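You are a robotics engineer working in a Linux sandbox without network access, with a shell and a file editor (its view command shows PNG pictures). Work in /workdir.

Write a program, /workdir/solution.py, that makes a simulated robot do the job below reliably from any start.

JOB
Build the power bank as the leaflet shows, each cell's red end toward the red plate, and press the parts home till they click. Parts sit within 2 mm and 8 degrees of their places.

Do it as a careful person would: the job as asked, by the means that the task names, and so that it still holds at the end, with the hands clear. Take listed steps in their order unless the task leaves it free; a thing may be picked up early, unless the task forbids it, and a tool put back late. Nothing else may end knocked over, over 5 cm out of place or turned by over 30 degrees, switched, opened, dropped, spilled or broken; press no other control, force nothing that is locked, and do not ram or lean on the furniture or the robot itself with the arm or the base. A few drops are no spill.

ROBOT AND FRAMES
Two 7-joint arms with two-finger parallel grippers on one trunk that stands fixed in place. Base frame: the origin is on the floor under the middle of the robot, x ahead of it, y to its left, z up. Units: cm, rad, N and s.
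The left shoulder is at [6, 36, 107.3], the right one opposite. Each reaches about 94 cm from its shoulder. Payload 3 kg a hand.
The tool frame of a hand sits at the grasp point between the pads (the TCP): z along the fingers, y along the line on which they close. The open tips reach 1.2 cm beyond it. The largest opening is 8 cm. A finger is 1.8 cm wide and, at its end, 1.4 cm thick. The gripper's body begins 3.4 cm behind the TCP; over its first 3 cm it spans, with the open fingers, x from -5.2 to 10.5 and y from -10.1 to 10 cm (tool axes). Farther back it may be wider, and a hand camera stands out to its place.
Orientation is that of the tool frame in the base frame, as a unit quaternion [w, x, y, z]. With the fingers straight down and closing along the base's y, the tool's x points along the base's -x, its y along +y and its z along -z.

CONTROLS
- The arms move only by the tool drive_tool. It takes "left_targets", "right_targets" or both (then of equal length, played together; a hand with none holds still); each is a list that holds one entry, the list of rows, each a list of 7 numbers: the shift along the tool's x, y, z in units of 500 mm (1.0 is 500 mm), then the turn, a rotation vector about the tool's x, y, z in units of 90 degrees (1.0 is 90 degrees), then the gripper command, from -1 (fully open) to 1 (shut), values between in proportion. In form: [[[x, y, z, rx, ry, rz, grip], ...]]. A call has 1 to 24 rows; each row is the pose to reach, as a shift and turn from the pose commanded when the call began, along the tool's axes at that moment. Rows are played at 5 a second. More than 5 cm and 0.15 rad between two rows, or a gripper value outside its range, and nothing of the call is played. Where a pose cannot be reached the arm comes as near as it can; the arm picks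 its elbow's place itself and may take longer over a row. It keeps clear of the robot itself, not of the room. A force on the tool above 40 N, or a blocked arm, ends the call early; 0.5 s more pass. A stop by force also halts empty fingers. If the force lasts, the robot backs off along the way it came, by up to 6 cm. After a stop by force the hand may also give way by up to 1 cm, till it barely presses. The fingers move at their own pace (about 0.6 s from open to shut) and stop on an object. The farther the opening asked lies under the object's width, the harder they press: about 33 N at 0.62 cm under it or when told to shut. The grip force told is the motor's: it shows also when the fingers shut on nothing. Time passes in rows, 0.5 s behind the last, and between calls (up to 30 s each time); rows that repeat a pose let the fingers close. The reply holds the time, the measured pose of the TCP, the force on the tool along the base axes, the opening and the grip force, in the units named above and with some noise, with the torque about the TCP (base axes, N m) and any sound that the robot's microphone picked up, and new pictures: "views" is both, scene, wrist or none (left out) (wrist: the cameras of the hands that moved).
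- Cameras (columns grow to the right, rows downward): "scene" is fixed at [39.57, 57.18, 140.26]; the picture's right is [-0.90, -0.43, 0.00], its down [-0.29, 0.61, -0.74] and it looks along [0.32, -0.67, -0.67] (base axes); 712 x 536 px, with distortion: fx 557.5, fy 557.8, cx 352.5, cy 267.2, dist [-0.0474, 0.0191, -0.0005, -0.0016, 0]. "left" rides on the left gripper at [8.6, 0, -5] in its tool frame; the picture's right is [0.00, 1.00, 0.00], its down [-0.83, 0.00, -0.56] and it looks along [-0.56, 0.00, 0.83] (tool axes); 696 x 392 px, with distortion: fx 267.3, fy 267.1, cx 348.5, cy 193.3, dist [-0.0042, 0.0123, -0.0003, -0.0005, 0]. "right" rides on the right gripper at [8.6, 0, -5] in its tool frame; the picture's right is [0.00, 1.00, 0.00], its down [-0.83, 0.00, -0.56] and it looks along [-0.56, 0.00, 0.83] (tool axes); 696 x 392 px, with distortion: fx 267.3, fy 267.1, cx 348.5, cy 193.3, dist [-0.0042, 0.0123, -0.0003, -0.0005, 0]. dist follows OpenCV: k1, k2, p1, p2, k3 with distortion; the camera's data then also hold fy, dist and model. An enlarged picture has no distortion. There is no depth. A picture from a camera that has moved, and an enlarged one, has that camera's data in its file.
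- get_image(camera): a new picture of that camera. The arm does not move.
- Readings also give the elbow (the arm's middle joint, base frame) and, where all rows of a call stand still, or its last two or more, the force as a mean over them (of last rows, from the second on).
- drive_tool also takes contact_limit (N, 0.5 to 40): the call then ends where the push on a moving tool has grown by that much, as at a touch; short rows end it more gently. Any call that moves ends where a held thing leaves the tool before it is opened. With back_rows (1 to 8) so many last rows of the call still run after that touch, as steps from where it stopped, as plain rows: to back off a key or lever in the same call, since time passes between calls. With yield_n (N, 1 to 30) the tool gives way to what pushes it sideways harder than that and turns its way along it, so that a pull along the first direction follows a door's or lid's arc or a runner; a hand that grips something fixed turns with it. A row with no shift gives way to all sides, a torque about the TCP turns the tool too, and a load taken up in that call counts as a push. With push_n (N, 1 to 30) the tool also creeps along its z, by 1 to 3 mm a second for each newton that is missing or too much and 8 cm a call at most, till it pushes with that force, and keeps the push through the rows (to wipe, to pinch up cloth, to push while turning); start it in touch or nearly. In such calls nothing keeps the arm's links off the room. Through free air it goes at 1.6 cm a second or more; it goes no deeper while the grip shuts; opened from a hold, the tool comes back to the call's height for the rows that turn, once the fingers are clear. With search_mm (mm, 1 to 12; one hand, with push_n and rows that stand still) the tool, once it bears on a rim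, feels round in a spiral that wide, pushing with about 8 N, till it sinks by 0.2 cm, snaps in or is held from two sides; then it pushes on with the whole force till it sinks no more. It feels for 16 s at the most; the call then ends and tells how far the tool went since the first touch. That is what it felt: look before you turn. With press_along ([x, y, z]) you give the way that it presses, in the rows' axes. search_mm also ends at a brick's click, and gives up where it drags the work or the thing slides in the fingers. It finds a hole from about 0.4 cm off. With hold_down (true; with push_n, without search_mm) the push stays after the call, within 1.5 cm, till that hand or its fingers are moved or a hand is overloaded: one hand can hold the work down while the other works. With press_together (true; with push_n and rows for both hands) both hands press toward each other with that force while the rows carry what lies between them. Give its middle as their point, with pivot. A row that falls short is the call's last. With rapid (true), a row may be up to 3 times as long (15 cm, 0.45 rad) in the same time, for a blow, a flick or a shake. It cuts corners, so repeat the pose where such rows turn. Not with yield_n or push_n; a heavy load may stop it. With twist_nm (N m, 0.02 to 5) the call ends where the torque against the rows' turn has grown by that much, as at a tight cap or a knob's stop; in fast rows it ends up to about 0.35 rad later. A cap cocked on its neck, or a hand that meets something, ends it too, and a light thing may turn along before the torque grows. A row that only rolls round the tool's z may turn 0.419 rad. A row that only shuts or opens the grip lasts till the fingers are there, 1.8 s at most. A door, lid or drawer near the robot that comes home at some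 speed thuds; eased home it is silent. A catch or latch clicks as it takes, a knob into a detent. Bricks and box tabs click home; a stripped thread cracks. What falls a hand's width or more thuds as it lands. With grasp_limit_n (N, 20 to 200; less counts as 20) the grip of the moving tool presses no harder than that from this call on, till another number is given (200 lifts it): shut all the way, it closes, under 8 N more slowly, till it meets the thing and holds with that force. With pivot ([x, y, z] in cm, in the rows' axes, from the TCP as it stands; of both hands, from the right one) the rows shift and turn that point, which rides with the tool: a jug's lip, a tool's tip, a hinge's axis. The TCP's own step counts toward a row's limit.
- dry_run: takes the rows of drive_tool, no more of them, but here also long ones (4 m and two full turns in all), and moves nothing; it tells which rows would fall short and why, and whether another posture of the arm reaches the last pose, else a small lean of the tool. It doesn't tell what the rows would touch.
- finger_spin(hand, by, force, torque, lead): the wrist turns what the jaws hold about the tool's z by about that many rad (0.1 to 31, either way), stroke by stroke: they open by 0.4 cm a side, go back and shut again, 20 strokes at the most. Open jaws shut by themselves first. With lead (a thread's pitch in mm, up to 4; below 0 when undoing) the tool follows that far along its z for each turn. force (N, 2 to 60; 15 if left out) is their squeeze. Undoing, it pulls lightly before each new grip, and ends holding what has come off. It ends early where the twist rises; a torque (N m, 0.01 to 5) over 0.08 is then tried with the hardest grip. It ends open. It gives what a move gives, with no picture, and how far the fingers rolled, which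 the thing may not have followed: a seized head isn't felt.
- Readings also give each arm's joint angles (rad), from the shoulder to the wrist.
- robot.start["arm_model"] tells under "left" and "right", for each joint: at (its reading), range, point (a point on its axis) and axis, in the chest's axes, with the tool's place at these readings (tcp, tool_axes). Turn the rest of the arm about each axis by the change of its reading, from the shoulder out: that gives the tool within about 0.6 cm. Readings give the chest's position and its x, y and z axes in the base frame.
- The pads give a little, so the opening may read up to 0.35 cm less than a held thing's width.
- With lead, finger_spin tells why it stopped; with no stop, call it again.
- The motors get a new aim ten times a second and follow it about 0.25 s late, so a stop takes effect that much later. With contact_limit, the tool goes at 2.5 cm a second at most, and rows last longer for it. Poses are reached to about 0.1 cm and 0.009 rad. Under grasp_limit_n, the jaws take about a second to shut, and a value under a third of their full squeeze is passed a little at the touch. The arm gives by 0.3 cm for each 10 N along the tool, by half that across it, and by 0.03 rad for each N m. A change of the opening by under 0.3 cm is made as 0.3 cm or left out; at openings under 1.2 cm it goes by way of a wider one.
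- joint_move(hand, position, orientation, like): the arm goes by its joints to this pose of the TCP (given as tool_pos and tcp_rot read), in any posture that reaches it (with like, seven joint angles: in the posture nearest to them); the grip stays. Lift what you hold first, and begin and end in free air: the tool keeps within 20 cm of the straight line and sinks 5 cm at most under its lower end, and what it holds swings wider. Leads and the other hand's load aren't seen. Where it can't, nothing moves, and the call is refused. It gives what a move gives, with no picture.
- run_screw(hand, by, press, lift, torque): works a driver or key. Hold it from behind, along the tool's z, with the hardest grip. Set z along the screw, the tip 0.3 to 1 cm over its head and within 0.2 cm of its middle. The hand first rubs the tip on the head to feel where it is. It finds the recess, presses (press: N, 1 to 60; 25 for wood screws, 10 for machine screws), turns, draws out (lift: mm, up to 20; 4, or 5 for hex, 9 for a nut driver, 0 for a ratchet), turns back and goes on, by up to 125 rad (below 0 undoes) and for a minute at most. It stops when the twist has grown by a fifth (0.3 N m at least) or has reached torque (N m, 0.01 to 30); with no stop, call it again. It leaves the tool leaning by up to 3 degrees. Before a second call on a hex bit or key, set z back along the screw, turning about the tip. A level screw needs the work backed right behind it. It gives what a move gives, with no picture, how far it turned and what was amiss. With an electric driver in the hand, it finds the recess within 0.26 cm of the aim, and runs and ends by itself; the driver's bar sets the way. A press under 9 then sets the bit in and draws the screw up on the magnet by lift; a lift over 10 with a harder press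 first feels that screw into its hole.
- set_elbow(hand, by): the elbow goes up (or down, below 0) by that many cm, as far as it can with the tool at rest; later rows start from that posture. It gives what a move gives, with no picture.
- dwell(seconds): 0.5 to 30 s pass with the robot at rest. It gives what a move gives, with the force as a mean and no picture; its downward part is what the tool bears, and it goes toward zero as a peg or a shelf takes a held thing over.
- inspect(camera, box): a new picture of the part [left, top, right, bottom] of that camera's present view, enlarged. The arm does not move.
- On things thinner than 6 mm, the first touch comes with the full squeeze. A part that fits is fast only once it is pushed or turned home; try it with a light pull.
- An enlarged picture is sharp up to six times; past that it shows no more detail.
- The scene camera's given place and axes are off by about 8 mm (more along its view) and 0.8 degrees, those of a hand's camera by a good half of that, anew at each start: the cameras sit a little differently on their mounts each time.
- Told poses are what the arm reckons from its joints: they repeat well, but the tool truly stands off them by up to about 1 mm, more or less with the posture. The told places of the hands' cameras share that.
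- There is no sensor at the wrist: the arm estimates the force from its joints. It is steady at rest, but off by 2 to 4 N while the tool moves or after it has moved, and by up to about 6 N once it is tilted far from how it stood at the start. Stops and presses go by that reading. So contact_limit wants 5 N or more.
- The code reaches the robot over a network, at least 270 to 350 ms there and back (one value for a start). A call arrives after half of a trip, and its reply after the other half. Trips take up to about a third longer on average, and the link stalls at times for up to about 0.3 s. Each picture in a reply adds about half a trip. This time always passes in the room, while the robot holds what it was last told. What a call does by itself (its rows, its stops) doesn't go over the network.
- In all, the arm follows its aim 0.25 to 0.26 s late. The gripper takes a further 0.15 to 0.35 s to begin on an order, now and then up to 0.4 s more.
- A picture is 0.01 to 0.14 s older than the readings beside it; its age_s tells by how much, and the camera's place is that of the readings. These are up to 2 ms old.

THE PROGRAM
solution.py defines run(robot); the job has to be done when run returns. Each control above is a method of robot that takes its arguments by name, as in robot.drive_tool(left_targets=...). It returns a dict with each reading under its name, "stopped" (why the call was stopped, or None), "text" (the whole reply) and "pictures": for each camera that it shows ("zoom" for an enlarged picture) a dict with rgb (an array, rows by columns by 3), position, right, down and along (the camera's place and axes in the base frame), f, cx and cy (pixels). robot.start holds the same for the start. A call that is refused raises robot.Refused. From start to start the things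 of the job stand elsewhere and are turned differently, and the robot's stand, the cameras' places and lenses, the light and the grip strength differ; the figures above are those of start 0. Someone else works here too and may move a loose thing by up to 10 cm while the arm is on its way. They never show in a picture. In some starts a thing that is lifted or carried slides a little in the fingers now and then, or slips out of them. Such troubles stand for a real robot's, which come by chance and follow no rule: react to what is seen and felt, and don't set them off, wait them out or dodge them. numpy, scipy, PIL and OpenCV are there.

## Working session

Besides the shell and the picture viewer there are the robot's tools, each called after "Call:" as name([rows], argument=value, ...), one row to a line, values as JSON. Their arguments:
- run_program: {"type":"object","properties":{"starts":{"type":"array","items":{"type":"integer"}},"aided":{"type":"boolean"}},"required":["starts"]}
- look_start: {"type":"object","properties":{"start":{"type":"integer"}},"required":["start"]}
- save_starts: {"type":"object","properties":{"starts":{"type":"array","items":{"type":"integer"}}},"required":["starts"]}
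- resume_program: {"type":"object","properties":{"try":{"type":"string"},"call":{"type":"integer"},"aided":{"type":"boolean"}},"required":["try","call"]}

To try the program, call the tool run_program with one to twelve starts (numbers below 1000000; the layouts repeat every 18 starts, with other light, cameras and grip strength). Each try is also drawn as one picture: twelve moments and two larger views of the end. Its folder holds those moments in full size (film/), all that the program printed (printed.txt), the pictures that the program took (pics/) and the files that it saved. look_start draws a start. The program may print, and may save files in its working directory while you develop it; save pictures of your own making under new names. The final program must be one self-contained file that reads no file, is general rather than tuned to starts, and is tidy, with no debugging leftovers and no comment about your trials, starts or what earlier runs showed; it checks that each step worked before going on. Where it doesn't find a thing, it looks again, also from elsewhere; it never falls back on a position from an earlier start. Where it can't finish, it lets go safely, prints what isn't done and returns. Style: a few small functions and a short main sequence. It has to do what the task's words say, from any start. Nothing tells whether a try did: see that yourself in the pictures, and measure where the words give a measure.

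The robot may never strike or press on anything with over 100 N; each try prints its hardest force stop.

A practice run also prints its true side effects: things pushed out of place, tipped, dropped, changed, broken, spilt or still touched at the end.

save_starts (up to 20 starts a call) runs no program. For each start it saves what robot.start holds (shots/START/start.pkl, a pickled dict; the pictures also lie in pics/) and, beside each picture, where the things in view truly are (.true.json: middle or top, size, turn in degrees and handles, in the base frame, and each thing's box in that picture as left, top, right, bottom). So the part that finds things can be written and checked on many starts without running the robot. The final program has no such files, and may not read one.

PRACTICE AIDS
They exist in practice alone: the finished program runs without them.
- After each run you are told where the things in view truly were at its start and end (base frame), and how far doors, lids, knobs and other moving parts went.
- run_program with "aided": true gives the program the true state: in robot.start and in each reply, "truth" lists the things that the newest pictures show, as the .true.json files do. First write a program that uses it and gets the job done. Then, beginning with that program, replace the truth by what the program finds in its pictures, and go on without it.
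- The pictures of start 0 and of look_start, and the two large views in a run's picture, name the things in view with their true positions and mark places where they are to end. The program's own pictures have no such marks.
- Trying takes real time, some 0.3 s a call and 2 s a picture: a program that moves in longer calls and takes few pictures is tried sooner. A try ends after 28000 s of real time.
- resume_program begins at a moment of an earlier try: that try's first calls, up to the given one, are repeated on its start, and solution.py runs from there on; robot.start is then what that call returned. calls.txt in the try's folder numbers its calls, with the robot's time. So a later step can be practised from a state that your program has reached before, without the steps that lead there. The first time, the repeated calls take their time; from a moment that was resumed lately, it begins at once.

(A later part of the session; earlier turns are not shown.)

View /workdir/runs/029_start130/film.png

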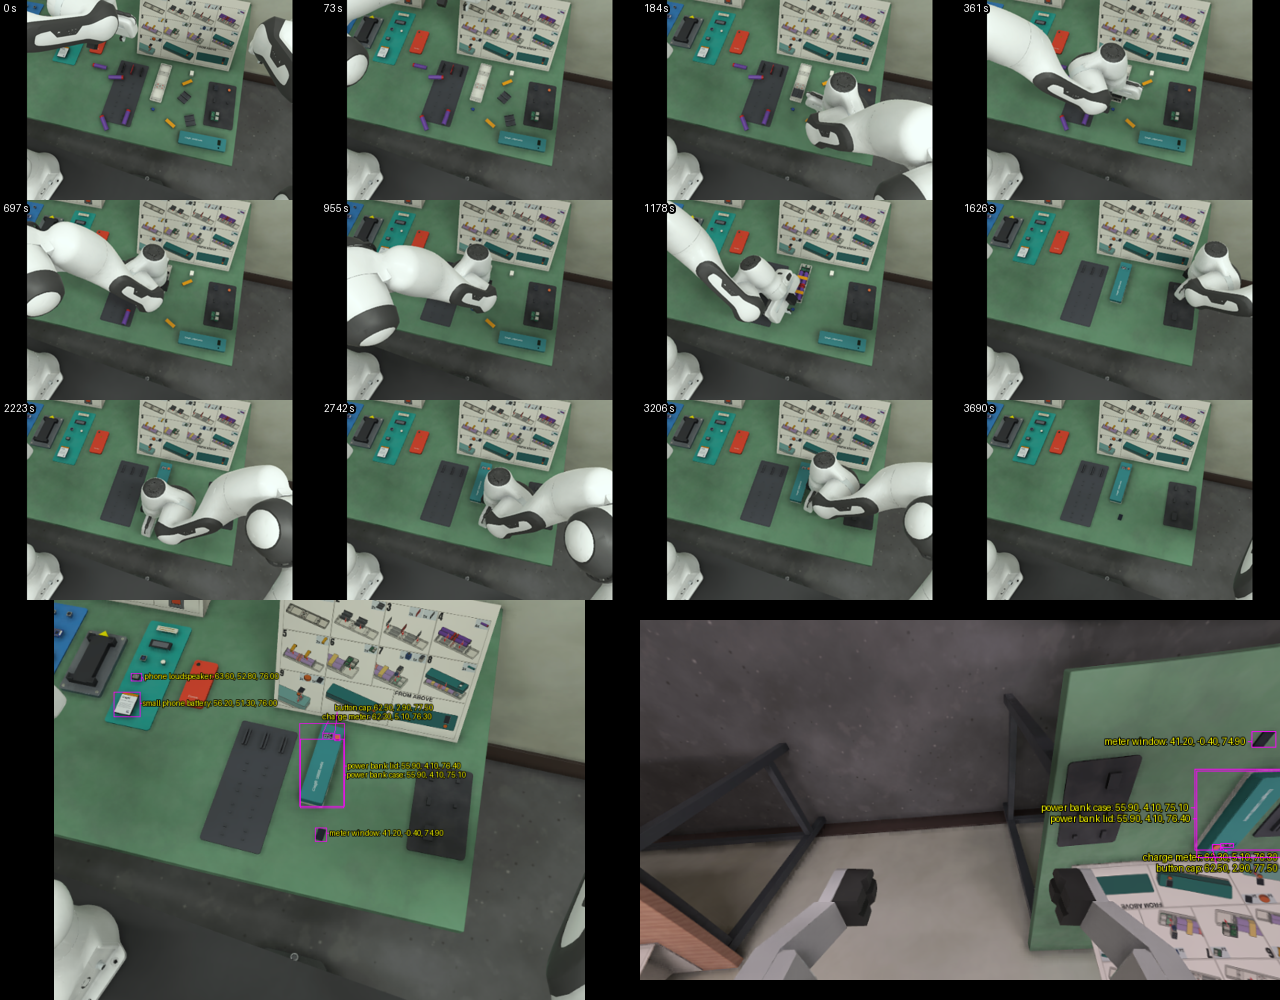

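```bash
cd /workdir && wc -l src/*.py && cat build.sh && cat src/h_work.py
```

```text
  216 src/a_geometry.py
  154 src/b_parts.py
  247 src/c_picture.py
  159 src/d_arm.py
  177 src/e_sight.py
  130 src/f_plan.py
  214 src/g_bench.py
  240 src/h_work.py
 1537 total
#!/bin/bash
# build.sh [final | STOP LIMIT]
cd /workdir
if [ "$1" = final ]; then cat src/[a-z]_*.py > solution.py; else (cat src/[a-z]_*.py devtail.py; echo "STOP=${1:-99}; LIMIT=${2:-1500}; RESUME='$3'"; cat <<'X'
import builtins
def print(*a,**k):
    with open('log.txt','a') as f: builtins.print(*a,file=f)
    if 'END' in ' '.join(map(str,a)): builtins.print(*a)
X
) > solution.py; fi
python3 -c "import solution" && wc -l solution.py


# ---------------------------------------------------------------- handling

def convincing(thing, least):
    """Whether a match in close pictures can be trusted; the glossy window often does not show its colour."""
    return thing.score > (0.55 * least if thing.kind is WINDOW else least)


def examine(bench, thing):
    """Takes a close look at a candidate and corrects its pose; strikes it off if it is not there."""
    bench.tried.append(copy.copy(thing))
    pictures, kind = bench.look(thing), thing.kind
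    foot, as_seen = thing.place * (1, 1, 0) + bench.level * Z, shift(*-thing.place) @ thing.pose
    best = identify(pictures, kind, thing.place, 1.0, [as_seen], bench.assembly())
    for height in dict.fromkeys((STANDS.get(kind, 0), 0.4, 0, 1.1, 2, 2.6)):
        for views in (pictures, pictures[::-1]):
            best = max(best, identify(views, kind, foot + height * Z, 2.0, known=bench.assembly()))
        if best.score > 0.65:
            break
    for _ in range(2):
        best = max(best, *(resting(pictures, kind, pose, 0.15) for pose in nearby(best.pose)))
    thing.pose, thing.score = right_way_round(pictures, best) if kind is METER else best.pose, best.score
    thing.pose = shift(z=max(bench.level - thing.underside, 0)) @ thing.pose
    if not convincing(thing, 0.55) or all(shows_through(each, thing, bench.assembly_shape(), bench.case.pose) for each in pictures):
        bench.candidates[kind].remove(thing)
    return thing in bench.candidates[kind]


def next_thing(bench, kind, seat):
    """The part to take next: one of that kind, unless another lies in it or in the case."""
    for _ in range(3):
        things = [thing for thing in bench.loose() if thing.kind is kind]
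        things = sorted(things, key=lambda thing: min(distance(thing.pose, bench.case.pose @ seat, 0), 6))[:1]
        things = [other for under in [bench.case] + things for other in bench.loose()
                  if other.kind is not kind and other.kind.radius < under.kind.radius and under.spans(other.place)] + things
        if things and examine(bench, things[0]):
            return things[0]
    raise Trouble(f"no {kind.name} was found")


def pick(bench, move):
    arm, thing = move.arm, move.thing
    arm.opening = min(move.width + 2.5, 8)
    bench.travel(arm, shift(z=2.5) @ thing.pose @ move.grasp)
    picture = arm.photo(around(thing.cloud, 1))
    for other in bench.assembly() + bench.loose():
        picture = picture if other is thing else picture.behind(other.kind.shape, other.pose)
    if picture.shows(thing.cloud[::5]).mean() > 0.5:
        pose = locate(picture, thing.kind.shape, thing.pose, KNOWN)
        if rate(picture, thing.kind.shape, pose) < 0.3:
            arm.shunned.append(arm.pose())
            raise Trouble(f"the {thing.kind.name} is not where it was")
        thing.pose = pose
    arm.opening = move.width + PLAY
    tool = thing.pose @ move.grasp
    arm.move(shift(z=1.8) @ tool, rest=3)
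    if all(arm.feel(tool, 0.3) > 0.2 + 0.1 * thing.flat for _ in range(2)):
        arm.shunned.append(tool)
        raise Trouble(f"something is in the way of the {thing.kind.name}")
    if thing.flat and thing.place[2] < bench.level + 0.85:
        arm.feel(shift(z=-0.6) @ tool, 0.1)  # a flat thing is taken with the fingertips on the table
    else:
        arm.settle(tool, 0.09)
    move.grasp = inverse(thing.pose) @ arm.pose()
    arm.grip(0)
    check_hold(move)
    arm.rise(2, 0.6)


def check_hold(move):
    if abs(move.arm.read("finger_gap") - move.width + 0.1) > 0.3:
        raise Trouble(f"the {move.thing.kind.name} is not in the hand")


def sight_held(move):
    """Measures anew how the part sits in the hand; gives a picture in which it counts as a cover."""
    arm, kind = move.arm, move.thing.kind
    check_hold(move)
    held = Thing(kind, arm.pose() @ inverse(move.grasp))
    picture = arm.photo(np.vstack([around(held.cloud, 0.5), around(apply(move.goal, kind.cloud), 2)]))
    starts = [shift(z=-slide) @ held.pose for slide in np.arange(0, 0.75 * kind.size[2] - 0.15, 0.13)]
    starts += [arm.pose() @ slip @ inverse(move.grasp) for k in (-2, -1, 1, 2) for slip in (turn(0.1 * k * Y), shift(0.18 * k))]
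    options = [match([picture], kind, start, IN_HAND, 0.2) for start in starts]
    if max(options).score < 0.2:
        options.append(identify([picture], kind, held.place, 1.0, [shift(*-held.place) @ held.pose]))
    held = max(options, key=lambda each: each.score * (1 - np.linalg.norm((each.place - held.place)[:2]) / 2 + 0.1 * (each is options[0])))
    if edge_support(picture, kind.shape, held.pose) < 0.4:
        raise Trouble(f"the {kind.name} has slipped")
    if held.score > 0.75 * move.certainty:  # else the part is just hard to make out against the case
        move.grasp, move.certainty = inverse(held.pose) @ arm.pose(), held.score
    return picture.behind(kind.shape, arm.pose() @ inverse(move.grasp))


def insert(bench, move):
    """Lines the held part up over its seat by sight and lowers it in."""
    arm, seat = move.arm, inverse(bench.case.pose) @ move.goal
    goal = Thing(move.thing.kind, move.goal)
    entry = max(point[2] for thing in bench.assembly() for point in thing.cloud[::3] if goal.spans(point, 0.2)) - goal.cloud[:, 2].min()
    entry = max(entry, move.drop) + 0.25

    def tool_at(height, beside=0.0):
        return bench.case.pose @ shift(0, beside, height) @ seat @ move.grasp

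    aside = 9 * (goal.kind is LID)  # the lid would hide the case from the camera
    for _ in range(5):
        try:
            bench.travel(arm, min((tool_at(entry + 2.5, k * aside) for k in SIGNS), key=lambda tool: bench.effort(arm, tool)))
            bench.case.pose = bench.case_in(sight_held(move))
            arm.move(tool_at(entry + 2.5), rest=0)
            arm.move(tool_at(entry), 1.0, rest=4)
            picture = sight_held(move)
            if aside or distance(bench.case_in(picture) @ seat, bench.case.pose @ seat, 2) < 0.3:
                arm.settle(tool_at(entry))
                if arm.lower(tool_at(move.drop), 0.2 if goal.kind.clicks else 0.09) < 0.3:
                    return arm.settle(tool_at(move.drop), 0.05 if move.drop > 0.15 else 1)
        except CaseMoved:
            bench.look_for_case(next(other for other in bench.arms if other is not arm))
    raise Trouble(f"the {goal.kind.name} does not go into its seat")


def release(move):
    move.arm.grip(move.width + PLAY)
    move.arm.rise(3)


def lay_down(bench, move, goal):
    bench.travel(move.arm, shift(z=1.5) @ goal @ move.grasp, rest=2)
    move.arm.lower(goal @ move.grasp)
    move.thing.pose = goal


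def clearing_move(bench, thing):
    """A move that lays the thing on a free spot, or else one of its neighbours."""
    for other in sorted(bench.loose(), key=lambda each: distance(each.pose, thing.pose, 0))[:3]:
        if other is thing or other.spans(thing.place, thing.kind.radius + 4) and examine(bench, other):
            if move := plan_move(bench.arms, other, set_downs(other.kind, bench.free_spots(other)), bench.obstacles(other), 0.3):
                return move
    raise Trouble(f"there is no room to take the {thing.kind.name}")


def bring(bench, thing, kind, seat):
    """Moves a part into the seat if it belongs there and one grasp can do that, else to a free spot; tells which."""
    direct = thing.kind is kind and plan_move(bench.arms, thing, seatings(kind, bench.case.pose @ seat), bench.obstacles(thing), kind.drop)
    move = direct or clearing_move(bench, thing)
    pick(bench, move)
    try:
        if direct:
            insert(bench, move)
            thing.pose = bench.case.pose @ seat
        else:
            lay_down(bench, move, shift(z=move.drop + 0.05) @ move.goal)
            check_hold(move)
    except Trouble:
        if abs(move.arm.read("finger_gap") - move.width) < 0.4:
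            lay_down(bench, move, move.thing.pose)
        raise
    finally:
        release(move)
    return bool(direct)


def misfit(thing, pose):
    return min(distance(thing.pose @ twin, pose, min(thing.kind.radius / 2, 2)) for twin in thing.kind.twins)


def offset_from(bench, kind, seat):
    """How far a part of that kind is from the seat, by two close pictures; infinite if they show none there."""
    pictures = []
    for picture in bench.look(Thing(kind, bench.case.pose @ seat)):
        if kind is LID:  # too little of the case shows under it
            bench.case.pose = bench.case_in(picture, with_next=True)
        else:
            bench.case.pose = bench.case_in(picture.behind(kind.shape, bench.case.pose @ seat))
        pictures.append(picture.behind(bench.assembly_shape(), bench.case.pose))
        pictures[-1].pose = inverse(bench.case.pose) @ picture.pose
    seen = max(match(pictures, kind, pose, FREE, 0.2) for pose in nearby(seat))
    return misfit(seen, seat) if convincing(seen, 0.45) else np.inf


def press_home(bench, kind, seat):
    """Presses with the shut fingers on the part in the seat, if they meet it at about the right height."""
    top = bench.case.pose @ seat @ shift(z=kind.size[2] / 2 + 1.2)
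    ways = [(arm, top @ turn(quarter * PI / 2 * Z) @ DOWN, quarter % 2) for arm in bench.arms for quarter in range(4)]
    arm, tool, _ = min(ways, key=lambda way: bench.effort(*way[:2]) + 0.05 * distance(way[0].pose(), way[1], 8) + 0.5 * way[2])
    arm.opening = 0.0
    bench.travel(arm, shift(z=2) @ tool, rest=2)
    arm.settle(shift(z=2) @ tool, 0.1)
    arm.feel(shift(z=0.5) @ tool, 0.4)
    if abs(arm.feel(shift(z=-0.7) @ tool, 0.1) - 0.7) < 0.45:
        arm.press(33 if kind.clicks else 25)
    arm.rise(3)


def secure(bench, kind, seat):
    """Presses the part in the seat home, if it lies well; tells whether it then sits in its place."""
    if kind.clicks and not bench.clicked() and offset_from(bench, kind, shift(z=0.08) @ seat) > (0.3 if kind is LID else 0.2):
        return False
    press_home(bench, kind, seat)
    return bench.clicked() >= kind.clicks and offset_from(bench, kind, seat) < (0.4 if kind.clicks else 0.2)


def fit_part(bench, kind, seat):
    """Brings a part of that kind into the seat and secures it there."""
    for attempt in range(8):
        thing = next_thing(bench, kind, seat)
        lies_there = thing.kind is kind and misfit(thing, bench.case.pose @ seat) < 0.3 and (attempt % 3 < 2 or bench.clicked())
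        if (lies_there or bring(bench, thing, kind, seat)) and secure(bench, kind, seat):
            return bench.note_fitted(thing, seat)
    raise Trouble(f"the {kind.name} is not in its seat")


def persist(bench, step, *arguments):
    """Does a step; after a trouble it lifts the hands, looks over the table again and tries anew."""
    for attempt in range(8):
        try:
            if attempt and step is fit_part:
                bench.survey()
            return step(bench, *arguments)
        except (Trouble, bench.robot.Refused) as trouble:
            print(f"Trying again: {trouble}")
            for arm in bench.arms:
                arm.rise(max(bench.level + 8 - arm.pose()[2, 3], 0))
                arm.opening = 8.0
    raise Trouble("too many tries")


def run(robot):
    bench = Bench(robot)
    try:
        persist(bench, Bench.calibrate)
        persist(bench, Bench.survey)
        for kind, seat in ORDER:
            persist(bench, fit_part, kind, seat)
        print("The power bank is built.")
    except Trouble:
        print("Not done: " + ", ".join(f"{bench.missing(kind)} x {kind.name}" for kind in STEPS if bench.missing(kind)))
    for arm in bench.arms:
        with contextlib.suppress(Trouble, robot.Refused):
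            bench.park(arm)
```

```bash
cd /workdir && cat src/f_plan.py && cat src/b_parts.py
```

```text
# ---------------------------------------------------------------- planning a grasp

PLAY = 0.6  # how much wider than a part the fingers open
BODY = [(-2.0, 2.0, 0, 10.6, -6, -3.15, 0.3), (-3.6, 3.6, 0, 10.8, -12, -4.3, 1.2), (-7, 7, 0, 7, -26, -11, 0.3),
        (-5.55, 0, 0, 2.2, -8.7, -3.95, 0.3), (6.9, 9.4, 0, 2.2, -8.7, -4.45, 0.3), (0, 11.3, 0, 2.2, -9, -6.1, 1.0)]


@dataclass
class Move:
    """How an arm takes a thing (grasp: the tool's pose in the thing's frame) and how far above its goal it lets go."""
    cost: float
    arm: Arm
    thing: Thing
    grasp: np.ndarray
    width: float
    goal: np.ndarray
    drop: float
    certainty: float = 0.0  # how well the grasp has been seen


def hand_gaps(points, width):
    """How far points in the tool's frame are from the hand while it opens from that width."""
    x, y, z, side = points[..., 0], abs(points[..., 1]), points[..., 2], (width + PLAY) / 2
    fingers = [(-0.88, 0.88, width / 2, side + 1.44, -4, 1.2, 0.4), (-1, 1, width / 2, side + 2, -4, -0.6, 0),
               (-1.1, 1.1, width / 2, side + 2.6, -4, -1.4, 0)]
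    gaps = np.inf
    for x0, x1, y0, y1, z0, z1, rounding in fingers + BODY:
        dx, dy, dz = (np.maximum(abs(v - (low + high) / 2) - (high - low) / 2 + inset, 0)
                      for v, low, high, inset in ((x, x0, x1, rounding), (y, y0, y1, 0), (z, z0, z1, rounding)))
        gaps = np.minimum(gaps, np.maximum(np.sqrt(dx * dx + dz * dz) - rounding, 0) ** 2 + dy * dy)
    return np.sqrt(gaps)


def clearances(tool, offsets, width, obstacles):
    """The hand's gap to the obstacles (up to 0.3) when it is shifted by each of these offsets along its own axes."""
    points = apply(inverse(tool), obstacles).astype(np.float32)
    middle = (offsets.max(0) + offsets.min(0)) / 2
    points = points[hand_gaps(points - middle, width) < 0.3 + np.linalg.norm(offsets - middle, axis=1).max()]
    gaps = np.full(len(offsets), 0.3)
    for part in (points[::29], points[::5], points):
        free = gaps > 0.04
        gaps[free] = hand_gaps(part - offsets[free, None].astype(np.float32), width).min(1, initial=0.3)
    return gaps


def tightness(gaps):
    return np.where(gaps > 0.04, 0.3 / np.maximum(gaps, 0.04) - 1, np.inf)


def awkwardness(arm, tools):
    """The cost of working at each of these poses just above the table."""
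    pitch, sideways, down = tools[..., 2, :3].T
    steep = (-0.62 < pitch) & (pitch < 0.76) & (abs(sideways) < 0.35) & (down < 0)
    return np.where(steep, arm.strain(tools) + 3 * pitch ** 2 + 0.5 * abs(pitch) + 10 * abs(sideways), np.inf)


def approaches(kind):
    """Every way to point the tool at a pair of the kind's faces, as (faces, the tool's turn against them, its pose)."""
    found = {}
    for faces, twin, flip, lean in itertools.product(kind.faces, kind.twins, (0, PI), np.arange(48) * PI / 24):
        way = turn(PI / 2 * (Z, 0 * Z, X)[faces.axis]) @ DOWN @ turn(flip * Z) @ turn(lean * Y)
        pose = twin @ shift(*faces.middle) @ way
        found.setdefault((faces.size, *np.round(pose, 3).ravel()), (faces, way, pose))
    return list(found.values())


def holds(faces, way):
    """Offsets of the tool from the middle of the faces, and how poor the hold is at each."""
    ticks = [spread(length, 0.05) if axis != faces.axis else [0.0] for axis, length in enumerate(faces.size)]
    points = np.stack(np.meshgrid(*ticks), -1).reshape(-1, 3) @ way[:3, :3]
    top = points[abs(points[:, 0]) < 0.5, 2].min() - 0.025
    offsets = np.array([(x, 0, top + depth - 1.2) for x in (0, -0.3, 0.3, -0.7, 0.7, -1.2, 1.2, -1.9, 1.9)
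                        for depth in (0.12, 0.18, 0.24, 0.3, 0.4, 0.5, 0.65, 0.8, 1.0, 1.2, 1.4)])
    x, _, z = (points - offsets[:, None]).T
    touched = (np.hypot(np.maximum(abs(x) - 0.48, 0), np.maximum(z - 0.8, 0)) < 0.4) & (z > -0.5)
    count = touched.sum(0) + 1e-9
    lever = abs(points[:, 0] @ touched / count + faces.middle @ way[:3, 0])
    return offsets, np.where(count > 24, 400 / count + 2 * lever + abs(offsets[:, 0]), np.inf)


def plan_move(arms, thing, goals, obstacles, most_drop):
    """The cheapest move that brings the thing to one of the goals, given as (cost, pose), or None."""
    ways, goal_costs, goals = approaches(thing.kind), *map(np.array, zip(*goals))
    drops, options, picks, best = np.linspace(0, most_drop, 1 + round(most_drop / 0.1)), [], {}, None
    for arm in arms:
        costs = awkwardness(arm, thing.pose @ np.array([pose for _, _, pose in ways])) + 0.02 * distance(arm.pose(), thing.pose, 0)
        for number in np.flatnonzero(costs < np.inf):
            total = costs[number] + ways[number][0].cost + goal_costs + awkwardness(arm, goals @ ways[number][2])
            pitches = np.round(goals[:, 2] @ ways[number][2][:, 0], 1)
            for pitch in np.unique(pitches[total < np.inf]):
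                easiest = [k for k in np.argsort(np.where(pitches == pitch, total, np.inf))[:4] if pitches[k] == pitch]
                options += [(total[k], arm, number, goals[k]) for k in easiest if total[k] < np.inf]
    for cost, arm, number, goal in sorted(options, key=lambda option: option[0])[:1500]:
        faces, way, pose = ways[number]
        width, limit = faces.size[faces.axis], (best.cost - 0.2 if best else np.inf) - cost
        if limit < 0.4:
            break
        if number not in picks:
            offsets, poorness = holds(faces, way)
            own = thing.cloud[abs(apply(inverse(pose), thing.kind.cloud)[:, 1]) > width / 2 + 0.05]
            picks[number] = offsets, poorness + tightness(clearances(thing.pose @ pose, offsets, width, np.vstack([obstacles, own])))
        offsets, costs = (each[picks[number][1] < limit] for each in picks[number])
        if len(offsets):
            lifted = offsets[:, None] + drops[:, None] * (goal @ pose)[2, :3]
            gaps = clearances(goal @ pose, lifted.reshape(-1, 3), width, obstacles).reshape(len(offsets), -1)
            costs = costs[:, None] + 4 * drops + tightness(gaps)
            k, m = divmod(costs.argmin(), len(drops))
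            if costs[k, m] < limit:
                best = Move(cost + costs[k, m], arm, thing, pose @ shift(*offsets[k]), width, goal, drops[m])
    return best


def seatings(kind, pose):
    """Goals for putting a part into its seat; a plate may enter its slot with a little lean."""
    leans = [(0, 0)] + [(cost, k * steps * PI / 24) for k in SIGNS for cost, steps in ((8, 1), (18, 2)) if kind in (MINUS, PLUS)]
    return [(cost, pose @ twin @ shift(z=-0.6) @ turn(lean * Y) @ shift(z=0.6)) for twin in kind.twins for cost, lean in leans]


def set_downs(kind, spots):
    """Goals for laying a part on free spots: best upright, or so nearly that it tips upright, else top toward the robot."""
    leans = [(0, turn(0 * X))] + [(cost, turn(k * steps * PI / 24 * axis)) for axis in (X, Y, Z) for k in SIGNS
                                  for cost, steps in ((1, 2), (2.5, 3), (7, 4))]
    goals = []
    for rest, twin, (cost, lean) in itertools.product(kind.rests, kind.twins[:4], leans):
        pose = rest @ twin @ lean
        pose[2, 3] = abs(pose[2, :3]) @ kind.size / 2
        goals += [(cost + 20 * (1 - rest[2, 2]) + 3 * rest[0, 2], shift(*spot) @ pose) for spot in spots]
    return goals


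# ---------------------------------------------------------------- the kit

SIGNS = (-1, 1)
SLOTS = (-8.65, -1.8, 5.05)
BAYS = (-5.225, 1.625)


def on_top(_, normal):
    return normal[2] > 0.5


def case_shape():
    shell = block(WHITE, 18.4, 5, 0, 0.8, corner=0.4, bevel=0, foot=0.08)
    shapes = [shell.unpainted(on_top).see_through(), recess(18, 4.6, 0.35, 0.8, corner=0.2)]
    shapes += [solid(18.2, 4.8, 0.1, 0.2), paint(WHITE, 18, 4.4, 0.3), recess(3.26, 4.06, 0.2, 0.35, 7.2)]
    shapes += [solid(17.8, 0.17, 0.2, 0.79, y=2.4 * k) + solid(0.17, 4.4, 0.2, 0.79, x=9.1 * k) for k in SIGNS]
    shapes += [bay.only(abs(bay.samples[:, 4]) > 0.9) for x in BAYS for bay in [recess(4.06, 4.6, 0.2, 0.35, x)]]
    for x, y in itertools.product((-2.5, -1.1), (-1.1, 1.1)):
        shapes += [mark(0.6, 0.14, 0.35, x, y), mark(0.14, 0.6, 0.35, x, y), paint(RED, 0.1, 0.1, 0.35, x, y)]
    for x in SLOTS:
        shapes += [block(WHITE, 0.2, 0.35, 0.35, 0.78, x + 0.25 * k, y, bevel=0) for k in SIGNS for y in (-2.12, 0, 2.12)]
        shapes += [recess(0.3, 4.32, 0.2, 0.35, x)]
    return join(shapes)


def cradle_shape(length=4.0, width=4.46, height=1.07, floor=0.15, wall=0.18, rib=0.28):
    walls = [block(DARK, length, thick, floor, height, y=k * (width - wall) / 2, bevel=0.04)
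             for k, thick in ((-1, wall), (0, rib), (1, wall))]
    return join(walls) + block(DARK, length, width, 0, floor, foot=0.14)


def plate_shape(colour, thick=0.24, width=4.26, height=1.9, disc=0.9, level=1.07):
    body = block(colour, thick, width, 0, height, bevel=0.05)
    body = body.only((body.samples[:, 2] > 0.1) | (abs(body.samples[:, 1]) > 1.9))  # rack and slot hide its lower edge
    body = body.unpainted(lambda point, _: (point[2] < 0.65) | (np.hypot(abs(point[1]) - 1.1, point[2] - level) < 0.55))
    discs = join(mark(disc, disc, thick / 2, 0, 1.1 * k, disc / 2) for k in SIGNS)
    return body + join(discs.moved(shift(z=level) @ turn(k * PI / 2 * Y)) for k in SIGNS)


def cell_shape(across=1.83, half=3.22, band=0.78, nub=0.8, rounding=0.16):
    body = block(PURPLE, across, across, -half, half - band, corner=across / 2, bevel=0, foot=rounding)
    tip = block(DARK, nub, nub, half, half + 0.06, corner=nub / 2).painted(EDGE)
    ends = block(RED, across, across, -half, band - half, corner=across / 2, bevel=0, foot=rounding) + mark(1.3, 1.3, half, corner=0.65)
    return (body + tip + ends.moved(turn(PI * X))).moved(shift(-0.03) @ turn(PI / 2 * Y))


def clamp_shape(length=1.4, width=4.46, height=1.11, top=0.15, leg=0.18):
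    legs = join(block(YELLOW, length, leg, 0, height - top, y=k * (width - leg) / 2, bevel=0.03) for k in SIGNS)
    return legs + block(YELLOW, length, width, height - top, height, bevel=0.03)


def board_shape(length=3.2, width=4.0, top=0.46, frame=0.62, height=1.09):
    ports = join(block(WHITE, 1.3, 1.3, top, height, 0.95, y, bevel=0.04) for y in SIGNS)
    sockets = recess(1.36, 2.26, top, frame, -0.7, 0.6) + recess(1.06, 1.06, top, frame, -0.7, -1.3)
    rim = block(DARK, 1.8, width, top, frame, -0.7, corner=0.11, bevel=0).painted(EDGE).see_through()
    base = block(GREEN, length, width, 0, top, corner=0.11, bevel=0.03, foot=0.12).unpainted(on_top)
    patches = [paint(GREEN, 1, 2, top, -0.7, 0.6), paint(GREEN, 0.7, 0.7, top, -0.7, -1.3), paint(DARK, 1.6, 0.1, frame, -0.7, -0.65),
               paint(DARK, 0.1, 3.7, frame, -1.49), paint(DARK, 0.1, 3.7, frame, 0.08)]
    return ports.unpainted(lambda _, normal: normal[2] < 0.5) + sockets + rim + base + join(patches)


def switch_shape(side=1.0, body=1.22, knob=0.5, height=1.61, bevel=0.07):
    return block(BLUE, side, side, 0, body, bevel=bevel) + block(DARK, knob, knob, body, height, corner=knob / 2)


def meter_shape(length=1.3, width=2.2, height=1.6):
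    body = block(WHITE, length, width, 0, height, corner=0.07, bevel=0.04, foot=0.12)
    digits = join(mark(0.92, 0.71, height, y=0.465 * k, corner=0.12) for k in SIGNS)
    glass = join(paint(BLACK, 1, 0.1, height, y=y) for y in (-0.92, 0, 0.92))
    return body.unpainted(on_top) + digits + glass


def lid_shape(height=1.84, bevel=0.1):
    hollows = [recess(1.66, 2.56, height - 0.1, height, 6.5, 0.7), mark(1.2, 1.9, height - 0.1, 6.5, 0.7),
               recess(1.26, 1.26, height - 0.1, height, 6.5, -1.5, 0.63), mark(0.6, 0.6, height - 0.1, 6.5, -1.5, 0.3)]
    shell = block(TEAL, 18.4, 5, 0, height, corner=0.4, bevel=bevel)
    return shell.see_through() + join(hollows) + solid(18.1, 4.7, 0.1, height - 0.11, corner=0.4)


def finger_shape(opening):
    """The two fingers in the tool's frame, with edges on their tips only."""
    tip = block(DARK, 1.76, 3, 0, 0.95, y=-0.3, corner=0.4, bevel=0) + block(WHITE, 1.76, 3, 0.95, 1.44, y=-0.3, corner=0.4, bevel=0)
    heel = block(DARK, 1.76, 0.5, 0, 0.83, y=-0.275, bevel=0)
    tip = Shape(tip.samples[tip.samples[:, 1] > -0.525], [np.vstack([planes, [0, -1, 0, -0.525]]) for planes in tip.solids])
    finger = tip + heel.only(heel.samples[:, 1] < -0.515) + solid(1.76, 3, 0.84, 2.5, y=-2.03)
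    return join(finger.moved(turn(angle * Z) @ turn(PI / 2 * X) @ shift(z=opening / 2)) for angle in (0, PI))


@dataclass
class Faces:
    """Two opposite faces to grip: the way from one to the other, and the box that they bound."""
    axis: int
    size: tuple
    middle: tuple = (0, 0, 0)
    cost: float = 0.0


class Kind:
    """A kind of part. Its frame is in its middle; seats are given by the middle of its underside in the case's frame."""

    def __init__(self, name, shape, seats, faces, spin=(Z, 1), drop=0.0, clicks=False):
        cloud = shape.cloud()
        self.name, self.faces, self.drop, self.clicks, self.size = name, faces, drop, clicks, np.ptp(cloud, axis=0)
        self.shape = shape.moved(shift(z=self.size[2] / 2 - cloud[:, 2].max()))
        self.cloud = self.shape.cloud()
        self.seats = [shift(x, y, z + self.size[2] / 2 - 0.4) @ turn(yaw * Z) for x, y, z, yaw in seats]
        self.twins = [turn(spin[0] * 2 * PI * k / spin[1]) for k in range(spin[1])]
        self.radius = np.linalg.norm(self.size) / 2

    @cached_property
    def rests(self):
        """All the ways it can lie on a level, upright ones first, as poses over the origin."""
        found, count = [], 12 * int(1 + np.sqrt(self.radius) * 2.2)
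        for tip in [turn(angle * axis) for angle, axis in ((0, X), (PI / 2, X), (-PI / 2, X), (PI / 2, Y), (-PI / 2, Y), (PI, X))]:
            height = abs(tip[2, :3]) @ self.size
            steady = height < min(2.9, 4 * min(self.size)) and (tip[2, 2] > 0.5 or self.radius < 4.5)
            for yaw in np.arange(count * steady) * 2 * PI / count:
                pose = shift(z=height / 2) @ turn(yaw * Z) @ tip
                if not found or min(np.abs(np.array(found) - pose @ twin).max((1, 2)).min() for twin in self.twins) > 0.01:
                    found.append(pose)
        return found


PLATE_FACES = [Faces(0, (0.24, 4.26, 1.9)), Faces(1, (0.24, 4.26, 1.9), cost=3)]
CASE = Kind("case", case_shape(), [(0, 0, 0, 0)], [Faces(1, (16, 5, 0.8))])
CRADLE = Kind("cradle", cradle_shape(), [(x, 0, 0.2, 0) for x in BAYS],
              [Faces(1, (4, 4.46, 1.07)), Faces(1, (4, 0.28, 1.07), cost=1), Faces(0, (4, 0.28, 1.07), cost=2)], (Z, 2))
MINUS = Kind("minus plate", plate_shape(DARK), [(x, 0, 0.2, 0) for x in SLOTS[::2]], PLATE_FACES, (Z, 2))
PLUS = Kind("plus plate", plate_shape(RED), [(SLOTS[1], 0, 0.2, 0)], PLATE_FACES, (Z, 2))
RACK = Kind("plates", join(plate_shape(colour).moved(shift(x)) for colour, x in ((DARK, -4.2), (RED, 0), (DARK, 4.2))), [], [], (Z, 2))
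CELL = Kind("cell", cell_shape(), [(x, 1.1 * k, 0.35, yaw) for x, yaw in zip(BAYS, (0, PI)) for k in SIGNS],
            [Faces(0, (6.5, 1.2, 1.5)), Faces(1, (6, 1.84, 0.5), cost=4)], (X, 24), drop=1.4)
CLAMP = Kind("clamp", clamp_shape(), [(x, 0, 1.27, 0) for x in BAYS],
             [Faces(1, (1.4, 4.46, 1.11)), Faces(0, (1.4, 4.46, 1.11), cost=2)], (Z, 2), clicks=True)
BOARD = Kind("board", board_shape(), [(7.2, 0, 0.2, 0)],
             [Faces(1, (1.3, 3.3, 0.63), (0.95, 0, 0.23)), Faces(1, (3.2, 4, 0.5), (0, 0, -0.3), 2), Faces(0, (3.2, 4, 1.09), cost=2)])
SWITCH = Kind("switch", switch_shape(), [(6.5, -1.3, 0.66, 0)],
              [Faces(1, (1, 1, 1.22), (0, 0, -0.2)), Faces(2, (0.5, 0.5, 1.61), cost=2)], (Z, 4), drop=0.1, clicks=True)
METER = Kind("meter", meter_shape(), [(6.5, 0.6, 0.66, 0)], [Faces(axis, (1.3, 2.2, 1.6)) for axis in range(3)], (Z, 2), drop=0.4, clicks=True)
LID = Kind("lid", lid_shape(), [(0, 0, 0.8, 0)], [Faces(1, (16, 5, 1.84))], clicks=True)
WINDOW = Kind("window", block(NAVY, 1.6, 2.5, 0, 0.25, corner=0.1, bevel=0.04), [(6.5, 0.7, 2.54, 0)],
              [Faces(axis, (1.6, 2.5, 0.25)) for axis in range(2)], (Z, 2), drop=0.1, clicks=True)
BUTTON = Kind("button", block(ORANGE, 1.2, 1.2, 0, 0.35, corner=0.6, bevel=0.03), [(6.5, -1.5, 2.54, 0)],
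              [Faces(1, (0.8, 1.2, 0.35))], (Z, 12), drop=0.1, clicks=True)
STEPS = (CRADLE, MINUS, PLUS, CELL, CLAMP, BOARD, SWITCH, METER, LID, BUTTON, WINDOW)
ORDER = [(kind, seat) for kind in STEPS for seat in kind.seats]
STANDS = {RACK: 0.4, BOARD: 1.1, WINDOW: 1.1, BUTTON: 1.1}  # how high their holders carry them


def built(count):
    """The shape of the case with that many parts in it."""
    return CASE.shape + join(kind.shape.moved(seat) for kind, seat in ORDER[:count])
```

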